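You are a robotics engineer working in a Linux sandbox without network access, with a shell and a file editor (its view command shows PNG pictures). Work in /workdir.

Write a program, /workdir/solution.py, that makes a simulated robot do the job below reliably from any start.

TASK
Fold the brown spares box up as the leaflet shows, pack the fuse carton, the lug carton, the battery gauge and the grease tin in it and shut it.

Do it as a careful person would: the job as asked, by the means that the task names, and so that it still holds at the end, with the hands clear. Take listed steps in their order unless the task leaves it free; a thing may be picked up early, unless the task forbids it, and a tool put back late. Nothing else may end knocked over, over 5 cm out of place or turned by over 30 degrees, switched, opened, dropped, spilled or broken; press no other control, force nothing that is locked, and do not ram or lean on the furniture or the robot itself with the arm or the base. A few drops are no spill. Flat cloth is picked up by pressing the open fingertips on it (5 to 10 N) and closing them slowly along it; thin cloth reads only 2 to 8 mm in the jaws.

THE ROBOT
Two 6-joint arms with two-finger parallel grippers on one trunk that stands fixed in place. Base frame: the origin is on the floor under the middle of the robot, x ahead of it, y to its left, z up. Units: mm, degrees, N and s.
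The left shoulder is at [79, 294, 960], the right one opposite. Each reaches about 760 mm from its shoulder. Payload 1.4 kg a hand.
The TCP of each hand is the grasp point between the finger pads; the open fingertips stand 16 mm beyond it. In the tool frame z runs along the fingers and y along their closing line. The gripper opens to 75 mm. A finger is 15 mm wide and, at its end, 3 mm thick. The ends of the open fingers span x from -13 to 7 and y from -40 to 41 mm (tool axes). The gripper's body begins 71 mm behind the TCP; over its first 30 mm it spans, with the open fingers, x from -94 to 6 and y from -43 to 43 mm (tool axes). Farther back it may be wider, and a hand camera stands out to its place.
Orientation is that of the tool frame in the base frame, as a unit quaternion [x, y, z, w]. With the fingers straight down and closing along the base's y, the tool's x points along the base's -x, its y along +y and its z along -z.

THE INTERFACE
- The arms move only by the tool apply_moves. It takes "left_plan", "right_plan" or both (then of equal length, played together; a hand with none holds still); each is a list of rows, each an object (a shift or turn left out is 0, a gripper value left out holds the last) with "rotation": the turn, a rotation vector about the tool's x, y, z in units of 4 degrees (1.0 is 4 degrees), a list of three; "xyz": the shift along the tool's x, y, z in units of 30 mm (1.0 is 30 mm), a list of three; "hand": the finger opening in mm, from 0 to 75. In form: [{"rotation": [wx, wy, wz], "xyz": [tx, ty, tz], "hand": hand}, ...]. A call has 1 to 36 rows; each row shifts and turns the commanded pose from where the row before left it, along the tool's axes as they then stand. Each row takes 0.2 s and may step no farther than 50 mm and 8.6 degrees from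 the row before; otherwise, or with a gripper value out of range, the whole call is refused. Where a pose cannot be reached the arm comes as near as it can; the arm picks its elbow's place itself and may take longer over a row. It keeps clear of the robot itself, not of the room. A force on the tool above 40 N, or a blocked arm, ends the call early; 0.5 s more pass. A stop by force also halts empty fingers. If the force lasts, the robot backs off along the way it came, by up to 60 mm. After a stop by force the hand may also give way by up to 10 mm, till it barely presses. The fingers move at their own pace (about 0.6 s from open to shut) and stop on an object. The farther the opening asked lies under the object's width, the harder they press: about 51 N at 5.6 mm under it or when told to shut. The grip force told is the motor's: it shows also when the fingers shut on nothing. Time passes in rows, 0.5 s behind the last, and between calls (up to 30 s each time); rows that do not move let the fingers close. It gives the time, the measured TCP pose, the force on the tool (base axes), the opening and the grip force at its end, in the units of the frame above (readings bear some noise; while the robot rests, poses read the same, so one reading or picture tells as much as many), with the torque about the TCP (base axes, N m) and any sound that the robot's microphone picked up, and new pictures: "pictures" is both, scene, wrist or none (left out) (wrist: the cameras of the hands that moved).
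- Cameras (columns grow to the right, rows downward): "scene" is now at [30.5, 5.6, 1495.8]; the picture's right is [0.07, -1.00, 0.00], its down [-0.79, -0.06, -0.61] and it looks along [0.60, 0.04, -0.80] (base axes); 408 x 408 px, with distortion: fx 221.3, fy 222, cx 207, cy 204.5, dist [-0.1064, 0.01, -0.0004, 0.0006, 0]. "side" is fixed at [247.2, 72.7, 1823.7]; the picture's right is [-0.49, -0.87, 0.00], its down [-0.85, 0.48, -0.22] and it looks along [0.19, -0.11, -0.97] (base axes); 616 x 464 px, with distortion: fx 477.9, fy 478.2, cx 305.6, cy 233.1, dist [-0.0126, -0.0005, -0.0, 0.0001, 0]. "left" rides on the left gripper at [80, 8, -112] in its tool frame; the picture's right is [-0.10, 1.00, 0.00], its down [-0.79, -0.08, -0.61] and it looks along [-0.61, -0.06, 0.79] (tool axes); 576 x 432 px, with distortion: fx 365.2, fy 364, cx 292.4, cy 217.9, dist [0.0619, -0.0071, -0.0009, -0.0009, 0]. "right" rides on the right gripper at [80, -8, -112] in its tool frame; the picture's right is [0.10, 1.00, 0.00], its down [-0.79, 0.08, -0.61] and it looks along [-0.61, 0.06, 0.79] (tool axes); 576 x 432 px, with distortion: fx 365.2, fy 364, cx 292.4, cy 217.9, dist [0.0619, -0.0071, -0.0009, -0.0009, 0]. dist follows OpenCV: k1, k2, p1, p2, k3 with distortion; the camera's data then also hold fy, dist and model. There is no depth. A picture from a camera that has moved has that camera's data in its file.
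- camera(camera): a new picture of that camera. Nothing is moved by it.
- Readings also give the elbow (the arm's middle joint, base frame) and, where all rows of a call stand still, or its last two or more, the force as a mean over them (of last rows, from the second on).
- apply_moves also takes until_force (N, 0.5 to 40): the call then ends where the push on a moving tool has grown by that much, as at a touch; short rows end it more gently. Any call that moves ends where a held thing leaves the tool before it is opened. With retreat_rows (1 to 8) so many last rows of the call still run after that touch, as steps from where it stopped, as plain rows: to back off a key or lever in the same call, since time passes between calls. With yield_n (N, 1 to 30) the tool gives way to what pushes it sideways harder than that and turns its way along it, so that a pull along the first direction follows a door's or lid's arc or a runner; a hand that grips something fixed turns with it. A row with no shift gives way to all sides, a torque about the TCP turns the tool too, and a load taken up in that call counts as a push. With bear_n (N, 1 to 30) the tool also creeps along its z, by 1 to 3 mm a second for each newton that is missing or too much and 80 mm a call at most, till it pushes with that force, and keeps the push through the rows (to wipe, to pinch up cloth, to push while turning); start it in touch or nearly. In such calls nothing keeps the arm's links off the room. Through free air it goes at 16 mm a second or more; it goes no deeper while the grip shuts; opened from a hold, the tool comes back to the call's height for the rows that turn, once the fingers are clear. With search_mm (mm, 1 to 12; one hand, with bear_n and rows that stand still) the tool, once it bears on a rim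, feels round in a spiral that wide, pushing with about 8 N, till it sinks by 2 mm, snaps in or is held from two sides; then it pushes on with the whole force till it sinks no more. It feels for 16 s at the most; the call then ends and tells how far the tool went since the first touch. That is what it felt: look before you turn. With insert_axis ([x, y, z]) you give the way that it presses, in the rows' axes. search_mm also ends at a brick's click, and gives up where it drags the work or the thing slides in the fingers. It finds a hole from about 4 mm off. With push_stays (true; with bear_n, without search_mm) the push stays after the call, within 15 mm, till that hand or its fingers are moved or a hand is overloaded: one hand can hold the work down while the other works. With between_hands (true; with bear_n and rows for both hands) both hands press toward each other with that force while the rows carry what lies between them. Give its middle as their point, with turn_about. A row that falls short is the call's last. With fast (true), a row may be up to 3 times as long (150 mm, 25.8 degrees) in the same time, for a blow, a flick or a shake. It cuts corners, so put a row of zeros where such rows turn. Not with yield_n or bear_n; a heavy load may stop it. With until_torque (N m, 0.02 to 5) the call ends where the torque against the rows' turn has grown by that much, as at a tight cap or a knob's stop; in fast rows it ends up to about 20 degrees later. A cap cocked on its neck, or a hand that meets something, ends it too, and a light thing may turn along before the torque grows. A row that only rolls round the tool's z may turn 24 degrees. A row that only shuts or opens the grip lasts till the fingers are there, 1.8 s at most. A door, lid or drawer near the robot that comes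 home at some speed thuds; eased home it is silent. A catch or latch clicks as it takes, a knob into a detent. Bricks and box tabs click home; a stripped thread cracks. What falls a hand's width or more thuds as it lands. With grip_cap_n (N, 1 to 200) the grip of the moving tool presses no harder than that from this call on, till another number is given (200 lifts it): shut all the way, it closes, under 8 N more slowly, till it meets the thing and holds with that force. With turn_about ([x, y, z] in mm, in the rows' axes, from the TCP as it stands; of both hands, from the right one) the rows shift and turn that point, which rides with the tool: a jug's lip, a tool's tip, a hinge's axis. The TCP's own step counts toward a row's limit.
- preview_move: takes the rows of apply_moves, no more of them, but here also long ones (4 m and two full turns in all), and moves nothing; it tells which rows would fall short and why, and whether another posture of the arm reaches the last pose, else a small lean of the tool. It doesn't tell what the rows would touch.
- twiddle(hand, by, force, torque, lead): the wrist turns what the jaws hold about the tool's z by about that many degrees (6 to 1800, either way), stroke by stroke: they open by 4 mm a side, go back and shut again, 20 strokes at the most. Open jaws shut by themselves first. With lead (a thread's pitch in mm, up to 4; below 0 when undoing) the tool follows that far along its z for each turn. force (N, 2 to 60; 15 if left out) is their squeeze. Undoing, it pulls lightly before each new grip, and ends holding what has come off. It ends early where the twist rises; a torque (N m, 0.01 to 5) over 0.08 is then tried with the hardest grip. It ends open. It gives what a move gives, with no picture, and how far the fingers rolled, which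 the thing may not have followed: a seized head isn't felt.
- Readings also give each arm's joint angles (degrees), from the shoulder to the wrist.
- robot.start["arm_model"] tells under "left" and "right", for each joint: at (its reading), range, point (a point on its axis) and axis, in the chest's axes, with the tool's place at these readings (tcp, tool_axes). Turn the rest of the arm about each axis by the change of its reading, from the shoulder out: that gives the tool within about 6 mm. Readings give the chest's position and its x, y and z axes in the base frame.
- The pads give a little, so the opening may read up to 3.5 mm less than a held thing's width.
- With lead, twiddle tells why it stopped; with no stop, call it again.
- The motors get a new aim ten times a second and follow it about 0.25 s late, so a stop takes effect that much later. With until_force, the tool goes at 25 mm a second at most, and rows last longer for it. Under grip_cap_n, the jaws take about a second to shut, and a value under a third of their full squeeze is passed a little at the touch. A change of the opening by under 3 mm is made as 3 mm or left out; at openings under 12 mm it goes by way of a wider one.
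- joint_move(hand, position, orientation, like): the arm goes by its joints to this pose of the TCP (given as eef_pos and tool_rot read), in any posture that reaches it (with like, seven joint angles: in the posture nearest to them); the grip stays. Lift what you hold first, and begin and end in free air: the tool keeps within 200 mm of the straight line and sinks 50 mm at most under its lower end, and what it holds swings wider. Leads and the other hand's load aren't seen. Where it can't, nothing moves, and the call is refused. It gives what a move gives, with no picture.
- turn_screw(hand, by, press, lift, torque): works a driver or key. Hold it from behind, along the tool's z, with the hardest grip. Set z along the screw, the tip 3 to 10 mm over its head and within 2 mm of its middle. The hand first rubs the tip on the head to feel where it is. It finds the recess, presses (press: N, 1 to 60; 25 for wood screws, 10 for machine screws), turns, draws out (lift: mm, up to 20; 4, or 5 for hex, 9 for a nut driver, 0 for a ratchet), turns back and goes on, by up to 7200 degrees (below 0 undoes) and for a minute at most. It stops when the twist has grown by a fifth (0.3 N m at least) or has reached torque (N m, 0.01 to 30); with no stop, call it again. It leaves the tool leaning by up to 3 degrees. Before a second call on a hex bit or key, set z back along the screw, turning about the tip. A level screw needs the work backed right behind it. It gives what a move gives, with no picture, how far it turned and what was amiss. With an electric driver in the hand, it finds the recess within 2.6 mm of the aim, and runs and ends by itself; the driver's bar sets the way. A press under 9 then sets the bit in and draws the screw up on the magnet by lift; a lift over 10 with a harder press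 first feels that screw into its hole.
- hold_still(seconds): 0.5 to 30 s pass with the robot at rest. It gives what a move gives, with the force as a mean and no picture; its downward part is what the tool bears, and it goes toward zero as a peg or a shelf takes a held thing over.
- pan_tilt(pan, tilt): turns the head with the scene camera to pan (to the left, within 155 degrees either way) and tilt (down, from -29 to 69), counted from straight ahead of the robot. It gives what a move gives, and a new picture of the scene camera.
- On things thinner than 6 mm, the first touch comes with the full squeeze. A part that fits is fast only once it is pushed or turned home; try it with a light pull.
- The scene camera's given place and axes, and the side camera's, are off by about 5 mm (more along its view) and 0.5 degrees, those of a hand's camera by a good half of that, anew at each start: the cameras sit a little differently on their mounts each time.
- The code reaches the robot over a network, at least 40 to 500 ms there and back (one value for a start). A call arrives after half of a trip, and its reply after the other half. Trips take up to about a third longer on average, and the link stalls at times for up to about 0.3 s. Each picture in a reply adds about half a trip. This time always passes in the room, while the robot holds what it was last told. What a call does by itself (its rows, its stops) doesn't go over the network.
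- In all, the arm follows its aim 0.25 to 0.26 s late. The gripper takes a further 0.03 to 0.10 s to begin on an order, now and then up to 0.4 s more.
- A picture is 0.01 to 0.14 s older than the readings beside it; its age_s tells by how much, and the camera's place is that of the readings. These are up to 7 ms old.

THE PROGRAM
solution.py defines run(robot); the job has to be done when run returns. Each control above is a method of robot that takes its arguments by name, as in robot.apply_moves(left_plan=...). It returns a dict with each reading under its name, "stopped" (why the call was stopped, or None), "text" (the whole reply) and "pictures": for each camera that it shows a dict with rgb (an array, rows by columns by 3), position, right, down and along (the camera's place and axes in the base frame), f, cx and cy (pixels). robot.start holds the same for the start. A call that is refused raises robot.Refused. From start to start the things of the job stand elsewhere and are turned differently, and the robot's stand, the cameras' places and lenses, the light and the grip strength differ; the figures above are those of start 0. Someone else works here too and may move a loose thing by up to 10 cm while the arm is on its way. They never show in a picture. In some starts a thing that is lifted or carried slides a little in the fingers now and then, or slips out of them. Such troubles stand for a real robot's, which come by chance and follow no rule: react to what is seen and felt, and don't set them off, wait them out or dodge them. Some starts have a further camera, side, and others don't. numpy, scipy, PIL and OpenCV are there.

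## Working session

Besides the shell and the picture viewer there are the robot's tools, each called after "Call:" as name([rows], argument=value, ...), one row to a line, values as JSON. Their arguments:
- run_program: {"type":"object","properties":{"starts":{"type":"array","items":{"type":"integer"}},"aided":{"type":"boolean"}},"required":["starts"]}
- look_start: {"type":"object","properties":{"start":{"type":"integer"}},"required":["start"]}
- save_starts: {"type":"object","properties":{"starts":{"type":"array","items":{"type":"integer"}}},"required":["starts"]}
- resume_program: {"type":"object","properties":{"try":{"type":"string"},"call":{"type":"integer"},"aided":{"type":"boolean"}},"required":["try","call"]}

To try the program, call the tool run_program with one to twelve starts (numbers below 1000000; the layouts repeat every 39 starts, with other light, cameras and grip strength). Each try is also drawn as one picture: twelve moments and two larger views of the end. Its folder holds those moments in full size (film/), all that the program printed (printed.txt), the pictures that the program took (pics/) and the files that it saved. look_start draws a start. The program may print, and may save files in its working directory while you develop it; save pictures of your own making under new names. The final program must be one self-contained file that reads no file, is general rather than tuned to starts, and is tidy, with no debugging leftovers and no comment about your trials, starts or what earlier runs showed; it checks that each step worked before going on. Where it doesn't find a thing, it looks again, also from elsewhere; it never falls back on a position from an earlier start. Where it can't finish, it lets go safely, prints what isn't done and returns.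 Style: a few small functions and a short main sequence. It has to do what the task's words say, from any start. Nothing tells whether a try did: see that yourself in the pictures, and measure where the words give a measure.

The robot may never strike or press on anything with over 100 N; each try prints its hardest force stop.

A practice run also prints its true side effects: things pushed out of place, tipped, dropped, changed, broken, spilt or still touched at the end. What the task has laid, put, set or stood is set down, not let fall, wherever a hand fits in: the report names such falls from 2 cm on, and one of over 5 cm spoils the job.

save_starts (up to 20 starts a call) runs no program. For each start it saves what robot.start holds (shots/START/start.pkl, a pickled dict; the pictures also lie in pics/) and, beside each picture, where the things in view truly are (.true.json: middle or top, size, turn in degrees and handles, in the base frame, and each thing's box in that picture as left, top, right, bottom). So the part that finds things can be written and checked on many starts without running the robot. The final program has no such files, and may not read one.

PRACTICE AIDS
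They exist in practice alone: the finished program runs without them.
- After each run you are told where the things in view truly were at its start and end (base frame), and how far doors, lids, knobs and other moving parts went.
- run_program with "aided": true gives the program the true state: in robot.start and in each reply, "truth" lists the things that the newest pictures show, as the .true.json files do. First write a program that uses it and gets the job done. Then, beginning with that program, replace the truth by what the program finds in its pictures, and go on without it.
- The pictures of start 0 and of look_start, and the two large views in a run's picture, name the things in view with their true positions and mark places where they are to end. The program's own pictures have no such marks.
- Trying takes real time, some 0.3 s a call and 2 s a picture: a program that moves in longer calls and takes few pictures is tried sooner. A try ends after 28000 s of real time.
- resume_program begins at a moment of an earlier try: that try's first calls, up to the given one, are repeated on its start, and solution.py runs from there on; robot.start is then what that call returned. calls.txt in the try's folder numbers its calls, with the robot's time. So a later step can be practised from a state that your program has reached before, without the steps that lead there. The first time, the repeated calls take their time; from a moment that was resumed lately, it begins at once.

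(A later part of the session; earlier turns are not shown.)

```bash
cd /workdir && ls && wc -l src/*.py
```

```text
dev
old
pics
runs
shots
solution.py
src
start0
  179 src/a_geom.py
  163 src/b_arm.py
  129 src/c_box.py
  203 src/d_see.py
   68 src/e_find.py
  170 src/f_plan.py
   50 src/g_move.py
   74 src/h_cal.py
  273 src/i_fold.py
  234 src/j_roll.py
   81 src/k_items.py
  163 src/l_pack.py
   92 src/m_work.py
 1879 total
```

```bash
cd /workdir && cat src/a_geom.py src/b_arm.py src/c_box.py
```

```text
import itertools
import re
from functools import partial

import cv2
import numpy as np
from scipy.optimize import least_squares
from scipy.spatial.transform import Rotation

# ---------------------------------------------------------------- geometry

TABLE = 740.0
EX, EY, EZ = np.eye(3)
ZERO = np.zeros(3)
DOWN = np.diag([-1.0, 1.0, -1.0])


class Trouble(Exception):
    """A step that could not be done."""


def vec(*v):
    return np.array(v, float)


def norm(v):
    return np.sqrt(dot(v, v))


def unit(v):
    return v / (norm(v)[..., None] + 1e-12)


def dot(a, b):
    return np.einsum('...i,...i->...', a, b)


def cross(a, b):
    return a[..., (1, 2, 0)] * b[..., (2, 0, 1)] - a[..., (2, 0, 1)] * b[..., (1, 2, 0)]


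def apply(R, v):
    return dot(R, np.asarray(v)[..., None, :])


def least(*values):
    return np.min(np.broadcast_arrays(*values), axis=0)


def sind(a):
    return np.sin(np.radians(a))


def cosd(a):
    return np.cos(np.radians(a))


def wrap(angle):
    return (angle + 180) % 360 - 180


def turned(w):
    """Rotation matrix of a rotation vector in degrees."""
    w = np.radians(np.asarray(w, float))
    if w.ndim == 1:
        return cv2.Rodrigues(w)[0]
    return Rotation.from_rotvec(w.reshape(-1, 3)).as_matrix().reshape(w.shape + (3,))


def turn_of(R):
    return np.degrees(Rotation.from_matrix(R).as_rotvec())


def frame(z, x):
    z = unit(np.asarray(z, float))
    x = unit(x - np.dot(x, z) * z)
    return np.c_[x, cross(z, x), z]


# ---------------------------------------------------------------- arm model
# Joints: yaw, shoulder, elbow, wrist pitch, wrist yaw, roll (degrees, alike for both arms).
# These functions also take whole arrays of poses.

UPPER, FORE, CRANK = 263.9, 252.2, 13.8
LOWEST, HIGHEST = vec(-110, -60, 22, -88, -88, -118), vec(110, 118, 172, 88, 88, 118)
STIFFNESS = np.radians(vec(80, 80, 80, 10, 10, 10))
FRICTION = vec(.25, .83, .58, .43, .47, .4)
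MASSES = np.triu(np.tile(vec(0, 1.47, .98, .47, .4, .65), (6, 1)))


def chain(root, q):
    """TCP place and axes, and each joint's place and axis."""
    yaw, lift, elbow, pitch, swing, roll = (q[..., i, None] for i in range(6))
    out, n = cosd(yaw) * EX + sind(yaw) * EY, cosd(yaw) * EY - sind(yaw) * EX
    upper, fore, d = (sind(a) * out + cosd(a) * EZ for a in (lift, lift + elbow - CRANK, lift + elbow + pitch))
    points = root + np.stack([0 * d, 20 * out, UPPER * upper, FORE * fore, 74 * d, 0 * d], -2).cumsum(-2)
    z, x0 = cosd(swing) * d + sind(swing) * n, cross(n, d)
    x = cosd(roll) * x0 + sind(roll) * cross(z, x0)
    return (points[..., 4, :] + 166 * z + 44.5 * x, np.stack([x, cross(z, x), z], -1), points,
            np.stack([EZ + 0 * n, n, n, n, -x0, z], -2))


def joints(root, p, R):
    """Joint angles for a TCP pose; out of reach, the elbow's angle goes on below its limit."""
    x, z = R[..., 0], R[..., 2]
    w = p - 44.5 * x - 166 * z - root
    out = unit(w * (1, 1, 0))
    n = cross(EZ, out)
    d = unit(z - dot(z, n)[..., None] * n)
    r, h, x0 = dot(w - 74 * d, out) - 20, w[..., 2] - 74 * d[..., 2], cross(n, d)
    bend = (r * r + h * h - UPPER ** 2 - FORE ** 2) / (2 * UPPER * FORE)
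    elbow = np.arccos(np.clip(bend, -1, 1)) - np.clip(bend - 1, 0, 1)
    lift = np.arctan2(r, h) - np.arctan2(FORE * np.sin(elbow), UPPER + FORE * np.cos(elbow))
    pitch = np.arctan2(dot(d, out), d[..., 2]) % (2 * np.pi)
    q = [np.arctan2(out[..., 1], out[..., 0]), lift, elbow, pitch - lift - elbow,
         np.arcsin(np.clip(dot(z, n), -1, 1)), np.arctan2(dot(x, cross(z, x0)), dot(x, x0))]
    return np.degrees(np.stack(q, -1)) + vec(0, 0, CRANK, -CRANK, 0, 0)


def joint_margin(q):
    return (np.minimum(q - LOWEST, HIGHEST - q) * vec(1, 1, .6, 1, 1, 1)).min(-1)


def weight_torque(links):
    _, R, P, axes = links
    centres = np.concatenate([P[..., :1, :], (P[..., 1:4, :] + P[..., 2:5, :]) / 2,
                              P[..., 4:, :] + vec(10, 75)[:, None] * R[..., None, :, 2]], -2)
    return 9.81e-3 * cross(MASSES @ centres - MASSES.sum(1)[:, None] * P, axes)[..., 2]


def finger_balls():
    """One finger as balls (x, y outward from its pad, z, radius) in the tool frame."""
    balls = []
    for z, x0, x1, thick in ((13, -2, 3, 3), (0, -10, 3, 5), (-15, -19, 2, 8), (-32, -32, 0, 13),
                             (-48, -52, -2, 18), (-64, -84, -4, 22)):
        for x in np.linspace(x0, x1, max(2, int((x1 - x0) / 12) + 1)):
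            r = thick * (1 - .6 * (x1 - x) / (x1 - x0 + 20)) / 2
            balls.append((x, r, z, r + 1))
    return np.array(balls)


FINGERS = np.vstack([finger_balls(), finger_balls() * vec(1, -1, 1, 1)])
PALM = np.array([(x, y, -82, 15) for x in (-82, -57, -32, -7) for y in (-32, 0, 32)]
                + [(-44.5, 0, z, 31) for z in (-110, -135, -160)]
                + [(80, 0, -112, 22), (50, 0, -114, 9), (25, 0, -115, 9), (0, 0, -116, 9), (-85, 0, -112, 20)])
HAND = np.vstack([FINGERS, PALM])
HAND_OUTLINE = np.array([(3, 2, 13, 3), (3, -2, 13, 3), (-82, 32, -82, 15), (-82, -32, -82, 15), (-7, 32, -82, 15),
                         (-7, -32, -82, 15), (80, 0, -112, 22)])


def with_radii(centres, radii):
    return np.concatenate([centres, np.broadcast_to(radii, centres.shape[:-1])[..., None]], -1)


def hand_balls(p, R, opening, hand=HAND):
    spread = (np.sign(hand[:, 1]) * (hand[:, 2] > -70))[:, None] * EY * np.asarray(opening)[..., None, None] / 2
    return with_radii(p[..., None, :] + (hand[:, :3] + spread) @ np.swapaxes(R, -1, -2), hand[:, 3])


def arm_balls(links, opening, hand=HAND):
    """The hand, wrist and forearm as balls (x, y, z, radius)."""
    p, R, P, axes = links
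    elbow, pitch, swing, m = P[..., 2, :], P[..., 3, :], P[..., 4, :], axes[..., 4, :]
    rest = [swing, swing + 40 * m, swing + 55 * m, pitch + 35 * m + (swing - pitch) / 3]
    rest += [pitch + (elbow - pitch) * t for t in ((0, .2, .4, .6, .8, 1) if hand is HAND else (0,))]
    radii = ([33, 33, 32, 28] + [38] * 6)[:len(rest)]
    return np.concatenate([hand_balls(p, R, opening, hand), with_radii(np.stack(rest, -2), radii)], -2)


def gap(balls, others):
    """How far each set of balls keeps from one other set."""
    a, b = balls[..., :3], others.reshape(-1, 4)
    far = np.sqrt(np.abs(dot(a, a)[..., None] + dot(b[:, :3], b[:, :3]) - 2 * a @ b[:, :3].T))
    return ((far - b[:, 3]).min(-1, initial=999) - balls[..., 3]).min(-1)


def trunk_gap(balls):
    ahead, over = np.maximum(balls[..., 0] - 160, 0), np.maximum(abs(balls[..., 2] - 875) - 25, 0)
    return (np.hypot(ahead, over) - balls[..., 3]).min(-1)
# ---------------------------------------------------------------- arm control

TIP = vec(3, 0, 16)
FLEX = vec(0, .06, .2, .26, .25, .25)
BACKLASH = vec(.13, .07, .02, .05, .04, .07)
ROOTS = {'left': vec(60, 300, 960), 'right': vec(60, -300, 960)}
STILL = dict(xyz=[0, 0, 0])


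class Step:
    """A true tool pose with its opening, and the force and moment (N m) that the tool is to exert there."""

    def __init__(self, p, R, opening, force=ZERO, moment=ZERO):
        self.p, self.R, self.opening, self.force, self.moment = self.parts = p, R, opening, force, moment

    def __getitem__(self, index):
        return Step(*(part[index] for part in self.parts))

    def tip(self, finger=0):
        """The end of one finger (-1 or 1 along the tool's y), or the middle between them."""
        return self.p + self.R @ (TIP + finger * (self.opening / 2 + HALF) * EY)

    def but(self, shift=ZERO, opening=None):
        """The step without its load, shifted or opened otherwise."""
        return Step(self.p + shift, self.R, self.opening if opening is None else opening)

    def pushing(self, force, at=None, moment=ZERO):
        lever = ((self.tip() if at is None else at) - self.p) / 1000
        return Step(self.p, self.R, self.opening, self.force + force, self.moment + moment + cross(lever, force))


def stack(steps):
    return Step(*(np.array(part, float) for part in zip(*(step.parts for step in steps))))


def with_tip(point, R, opening, finger=0):
    return Step(point - Step(ZERO, R, opening).tip(finger), R, opening)


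class Arm:
    """One arm, driven in true poses: its joint offsets, give and friction are allowed for."""

    def __init__(self, robot, side):
        self.robot, self.side, self.root = robot, side, ROOTS[side]
        self.offset, self.flex, self.mount = np.zeros(6), FLEX.copy(), np.zeros(6)
        self.droop, self.slack = np.zeros(6), np.zeros(6)
        self.home = Step(self.root * vec(0, 1.6, 1) + vec(250, 0, 20), DOWN, 75)
        self.read(robot.start)
        self.rebase()
        self.told, self.grip, self.gains = min(self.width, 75.0), 0, 1
        view = View(robot.start['pictures'][side])
        self.camera = self.R.T @ view.R, self.R.T @ (view.t - self.p)

    def read(self, reply):
        self.reply, self.p = reply, np.array(reply[self.side + '_eef_pos'])
        self.R = Rotation.from_quat(reply[self.side + '_tool_rot']).as_matrix()
        self.width = reply[self.side + '_gripper_width']
        self.q = joints(ROOTS[self.side], self.p, self.R)

    def rebase(self):
        """Carry on from the measured pose, as the robot does after a stop."""
        self.sent, self.aim, self.wish, self.torque = (self.p, self.R), self.q, self.q, np.zeros(6)
        self.step = self.pose()

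    def joint_error(self, q, torque, slack):
        load = weight_torque(chain(ZERO, q)) - .55 * torque
        return self.offset + self.flex * load + .07 * np.tanh(load / .1) - BACKLASH * slack

    def pose(self):
        return Step(*chain(self.root, self.q + self.joint_error(self.q, self.torque, self.slack))[:2], self.width)

    def angles(self, step):
        return joints(self.root, step.p, step.R)

    def load(self, step):
        p, _, points, axes = chain(self.root, self.angles(step))
        return dot(axes, cross(p[..., None, :] - points, step.force[..., None, :]) / 1000 + step.moment[..., None, :])

    def aims(self, step):
        """The joint angles that the motors are told for a step."""
        q, torque = self.angles(step), self.load(step)
        return q - self.joint_error(q, torque, 0) + torque / STIFFNESS

    def balls(self, step, hand=HAND):
        return arm_balls(chain(self.root, self.angles(step)), step.opening, hand)

    def aimed_balls(self, step):
        """Where the robot believes that it is sending the arm."""
        return arm_balls(chain(ROOTS[self.side], self.aims(step)), step.opening)

    def rows(self, q, torque, opening):
        """Rows that bring the true joint angles to q while the joints exert this torque."""
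        wish = q - self.joint_error(q, torque, 0)
        aim = wish + torque / STIFFNESS
        self.slack = np.clip(self.slack + (aim - self.aim) / .1, -1, 1)
        self.aim, self.torque, self.wish = aim, torque, wish + BACKLASH * self.slack
        told = np.clip(aim + (FRICTION + BACKLASH) * self.slack - self.droop, LOWEST + .5, HIGHEST - .5)
        (p0, R0), (p, R) = self.sent, chain(ROOTS[self.side], told)[:2]
        self.sent, w = (p, R), turn_of(R0.T @ R)
        if self.grip:
            self.told = 0.0
        elif abs(opening - self.told) >= 3.05:
            self.told = float(np.clip(opening, 0, 75))
        n = int(max(norm(p - p0) / 48, norm(w) / 8.4)) + 1
        return [dict(xyz=((R0 @ turned(w * i / n)).T @ (p - p0) / n / 30).tolist(), rotation=(w / n / 4).tolist(),
                     hand=self.told) for i in range(n)]

    def plan(self, step, pace):
        """Rows along a straight line to a step; pace is in mm a row."""
        a, self.step, rows = self.step, step, []
        w, t0, t1 = turn_of(step.R @ a.R.T), self.torque, self.load(step)
        n = int(max(norm(step.tip() - a.tip()), 4.5 * norm(w), 3 * abs(t1 - t0).max()) / pace) + 1
        for s in np.arange(1, n + 1) / n:
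            between = with_tip(a.tip() + s * (step.tip() - a.tip()), turned(s * w) @ a.R, 0)
            rows += self.rows(self.angles(between), t0 + s * (t1 - t0), a.opening + s * (step.opening - a.opening))
        return rows

    def go(self, *steps, pace=12):
        play({self: steps}, pace)

    def wait(self, rows=4):
        self.go(*[self.step] * rows)


def send(plans):
    """Play rows for one or both arms and let them come to rest; gives the row at which card left the jaws, if any."""
    robot, count = next(iter(plans)).robot, max(map(len, plans.values())) + 2
    for i in range(0, count, 36):
        n = min(36, count - i)
        rows = {arm.side + '_plan': (r[i:i + n] + [STILL] * n)[:n] for arm, r in plans.items()}
        try:
            reply = robot.apply_moves(pictures='none', grip_cap_n=max(arm.grip for arm in plans) or 200, **rows)
            ended = reply['stopped'] or 'out of reach' in reply['text'] and 'out of reach'
        except robot.Refused as refusal:
            reply, ended = robot.hold_still(seconds=.5), str(refusal)
        for arm in next(iter(plans)).pair:
            arm.read(reply)
            if ended:
                arm.rebase()
        slipped = ended and re.search(r'row (\d+).*left the tool', ended)
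        if slipped:
            return i + int(slipped[1])
        if ended:
            raise Trouble('a move was cut short: ' + ended)


def play(paths, pace=12):
    """Move arms through their steps, in time with each other."""
    for _ in range(3):
        plans, ends = {arm: [] for arm in paths}, []
        for steps in zip(*paths.values()):
            for arm, step in zip(paths, steps):
                plans[arm] += arm.plan(step, pace)
            ends.append(max(map(len, plans.values())))
            for rows in plans.values():
                rows += [STILL] * (ends[-1] - len(rows))
        held = {other: other.step for other in arm.pair if other not in paths}
        stop = send(plans)
        if not stop:
            return
        for other, step in held.items():
            send({other: other.plan(step, 6)})
        paths = {arm: steps[np.searchsorted(ends[:-1], stop):] for arm, steps in paths.items()}
# ---------------------------------------------------------------- the box
# Box frame: origin on the table under the middle of the base, lid toward +y, front wall toward -y.

HALF = 1.5


def make_panels():
    """name: (parent, hinge point, hinge axis, outline when flat, the outline's cut edges)"""
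    def both(*pts):
        return list(pts) + [(-x, y) for x, y in pts[::-1]]
    panels = {
        'base': (None, (0, 0), (1, 0), both((96.5, -76.5), (96.5, 76.5)), []),
        'front': ('base', (0, -76.5), (-1, 0), both((96.5, -124.7), (96.5, -76.5)), [0, 2]),
        'top': ('front', (0, -124.7), (-1, 0), both((92.9, -131.4), (92.9, -124.7)), [0, 2]),
        'inner': ('top', (0, -131.4), (-1, 0), both((90, -178), (92.8, -131.4)), [0, 2, 3]),
        'back': ('base', (0, 76.5), (1, 0), both((96, 76.5), (96, 124.6)), [0, 2]),
        'lid': ('back', (0, 124.6), (1, 0), both((92, 124.6), (92, 267.6)), []),
        'flap': ('lid', (0, 267.6), (1, 0), both((86, 267.6), (75, 307)), [0, 1, 2])}
    for s in (1, -1):
        for name, parent, hinge, axis, outline, cut in (
                ('side', 'base', (96.5, 0), (0, -s), [(96.5, -73.3), (144.5, -73.3), (144.5, 73.3), (96.5, 73.3)], [1]),
                ('front ear', ('side', s), (120, -73.3), (-1, 0),
                 [(99.5, -133.5), (132, -133.5), (142.5, -115), (142.5, -73.3), (99.5, -73.3)], [0, 1, 2, 4]),
                ('back ear', ('side', s), (120, 73.3), (1, 0),
                 [(99.5, 73.3), (142.5, 73.3), (142.5, 109), (132, 127.5), (99.5, 127.5)], [1, 2, 3, 4]),
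                ('wing', 'lid', (92, 211), (0, -s),
                 [(92, 130.5), (103.5, 135.5), (115, 146), (124.3, 160.8), (131, 176), (131, 246), (92, 260)],
                 [0, 1, 2, 3, 4, 5])):
            panels[name, s] = (parent, (s * hinge[0], hinge[1]), axis, [(s * x, y) for x, y in outline], cut)
    return {name: (parent, vec(*hinge, HALF), vec(*axis, 0), np.array([(x, y, HALF) for x, y in outline]), cut)
            for name, (parent, hinge, axis, outline, cut) in panels.items()}


PANELS = make_panels()
AREAS = {name: cv2.contourArea(panel[3][:, :2].astype(np.float32)) for name, panel in PANELS.items()}


def lineage(name):
    """A panel and those that it hangs on."""
    return [name] + lineage(PANELS[name][0]) if name else []


def title(name):
    return name if isinstance(name, str) else ('right ' if name[1] > 0 else 'left ') + name[0]


def make_edges(step=4):
    """Points along the cut edges: panel number, place and outward direction."""
    found = []
    for k, (name, (_, _, _, outline, cut)) in enumerate(PANELS.items()):
        for i in cut:
            a, b = outline[i], outline[(i + 1) % len(outline)]
            length, d = np.linalg.norm(b - a), unit(b - a)
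            out = cross(d, EZ) * np.sign(cross(d, EZ) @ (a - outline.mean(0)))
            n = max(1, int((length - 3) / step))
            for p in a + d * (1.5 + (np.arange(n)[:, None] + .5) / n * (length - 3)):
                tab = abs(abs(p[0]) - 52.5) if name == 'inner' and i == 3 else 99
                if not 15.5 < tab < 19.5:
                    found.append((k, *(p + out * 2.7 * (tab < 16)), *out))
    for s in (1, -1):
        for x in np.arange(37, 70, step):
            found += [(0, s * x, -73.5, HALF, 0, 1, 0), (0, s * x, -68.5, HALF, 0, -1, 0)]
        found += [(0, s * 34, -71, HALF, s, 0, 0), (0, s * 72, -71, HALF, -s, 0, 0)]
    found = np.array(found)
    return found[:, 0].astype(int), found[:, 1:4], found[:, 4:]


EDGE_PANEL, EDGE_AT, EDGE_OUT = make_edges()


class Box:
    """Where the box lies and how far each crease is folded (degrees)."""

    def __init__(self, x, y, yaw, angles=()):
        self.x, self.y, self.yaw = self.place = x, y, yaw
        self.t, self.R = vec(x, y, TABLE), turned(yaw * EZ)
        self.angles = {**dict.fromkeys(PANELS, 0), **dict(angles)}
        self.frames = {None: (self.R, self.t)}
        for name, (parent, hinge, axis, _, _) in PANELS.items():
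            Q, (R, t) = turned(axis * self.angles[name]), self.frames[parent]
            self.frames[name] = (R @ Q, t + R @ (hinge - Q @ hinge))
        del self.frames[None]

    def moved(self, x, y, yaw):
        return Box(x, y, yaw, self.angles)

    def bent(self, angles):
        return Box(*self.place, {**self.angles, **angles})

    def at(self, x, y, z=0, panel='base'):
        """Where a point of the flat blank now is."""
        R, t = self.frames[panel]
        return t + R @ vec(x, y, z)

    def spots(self, places):
        """Points on top of the base, or of what lies on it."""
        return np.array([self.at(*place) + 2 * HALF * EZ for place in places])

    def way(self, x, y, z=0, panel='base'):
        return self.frames[panel][0] @ vec(x, y, z)

    def outline(self, name):
        R, t = self.frames[name]
        return PANELS[name][3] @ R.T + t

    def flat(self):
        """The panels that lie on the table."""
        return [name for name in PANELS if self.outline(name)[:, 2].max() < TABLE + 9]

    def handles(self):
        """The sides that stand high enough to be taken by their faces."""
        return [('side', s) for s in (1, -1) if self.angles['side', s] >= 35]

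    def corners(self):
        return np.vstack([self.outline(name) for name in PANELS])

    def edges(self):
        R, t = (np.array(a)[EDGE_PANEL] for a in zip(*self.frames.values()))
        return apply(R, EDGE_AT) + t, apply(R, EDGE_OUT), R[:, :, 2]

    def gap(self, balls, skip=()):
        """How far each set of balls (x, y, z, radius) keeps from the card."""
        found = np.full(balls.shape[:-2], 999.)
        for name, (R, t) in self.frames.items():
            if name not in skip:
                outline, flat = PANELS[name][3], (balls[..., :3] - t) @ R
                far = norm(flat - flat.clip(outline.min(0), outline.max(0)))
                found = np.minimum(found, (far - balls[..., 3]).min(-1, initial=999) - HALF)
        return found
```

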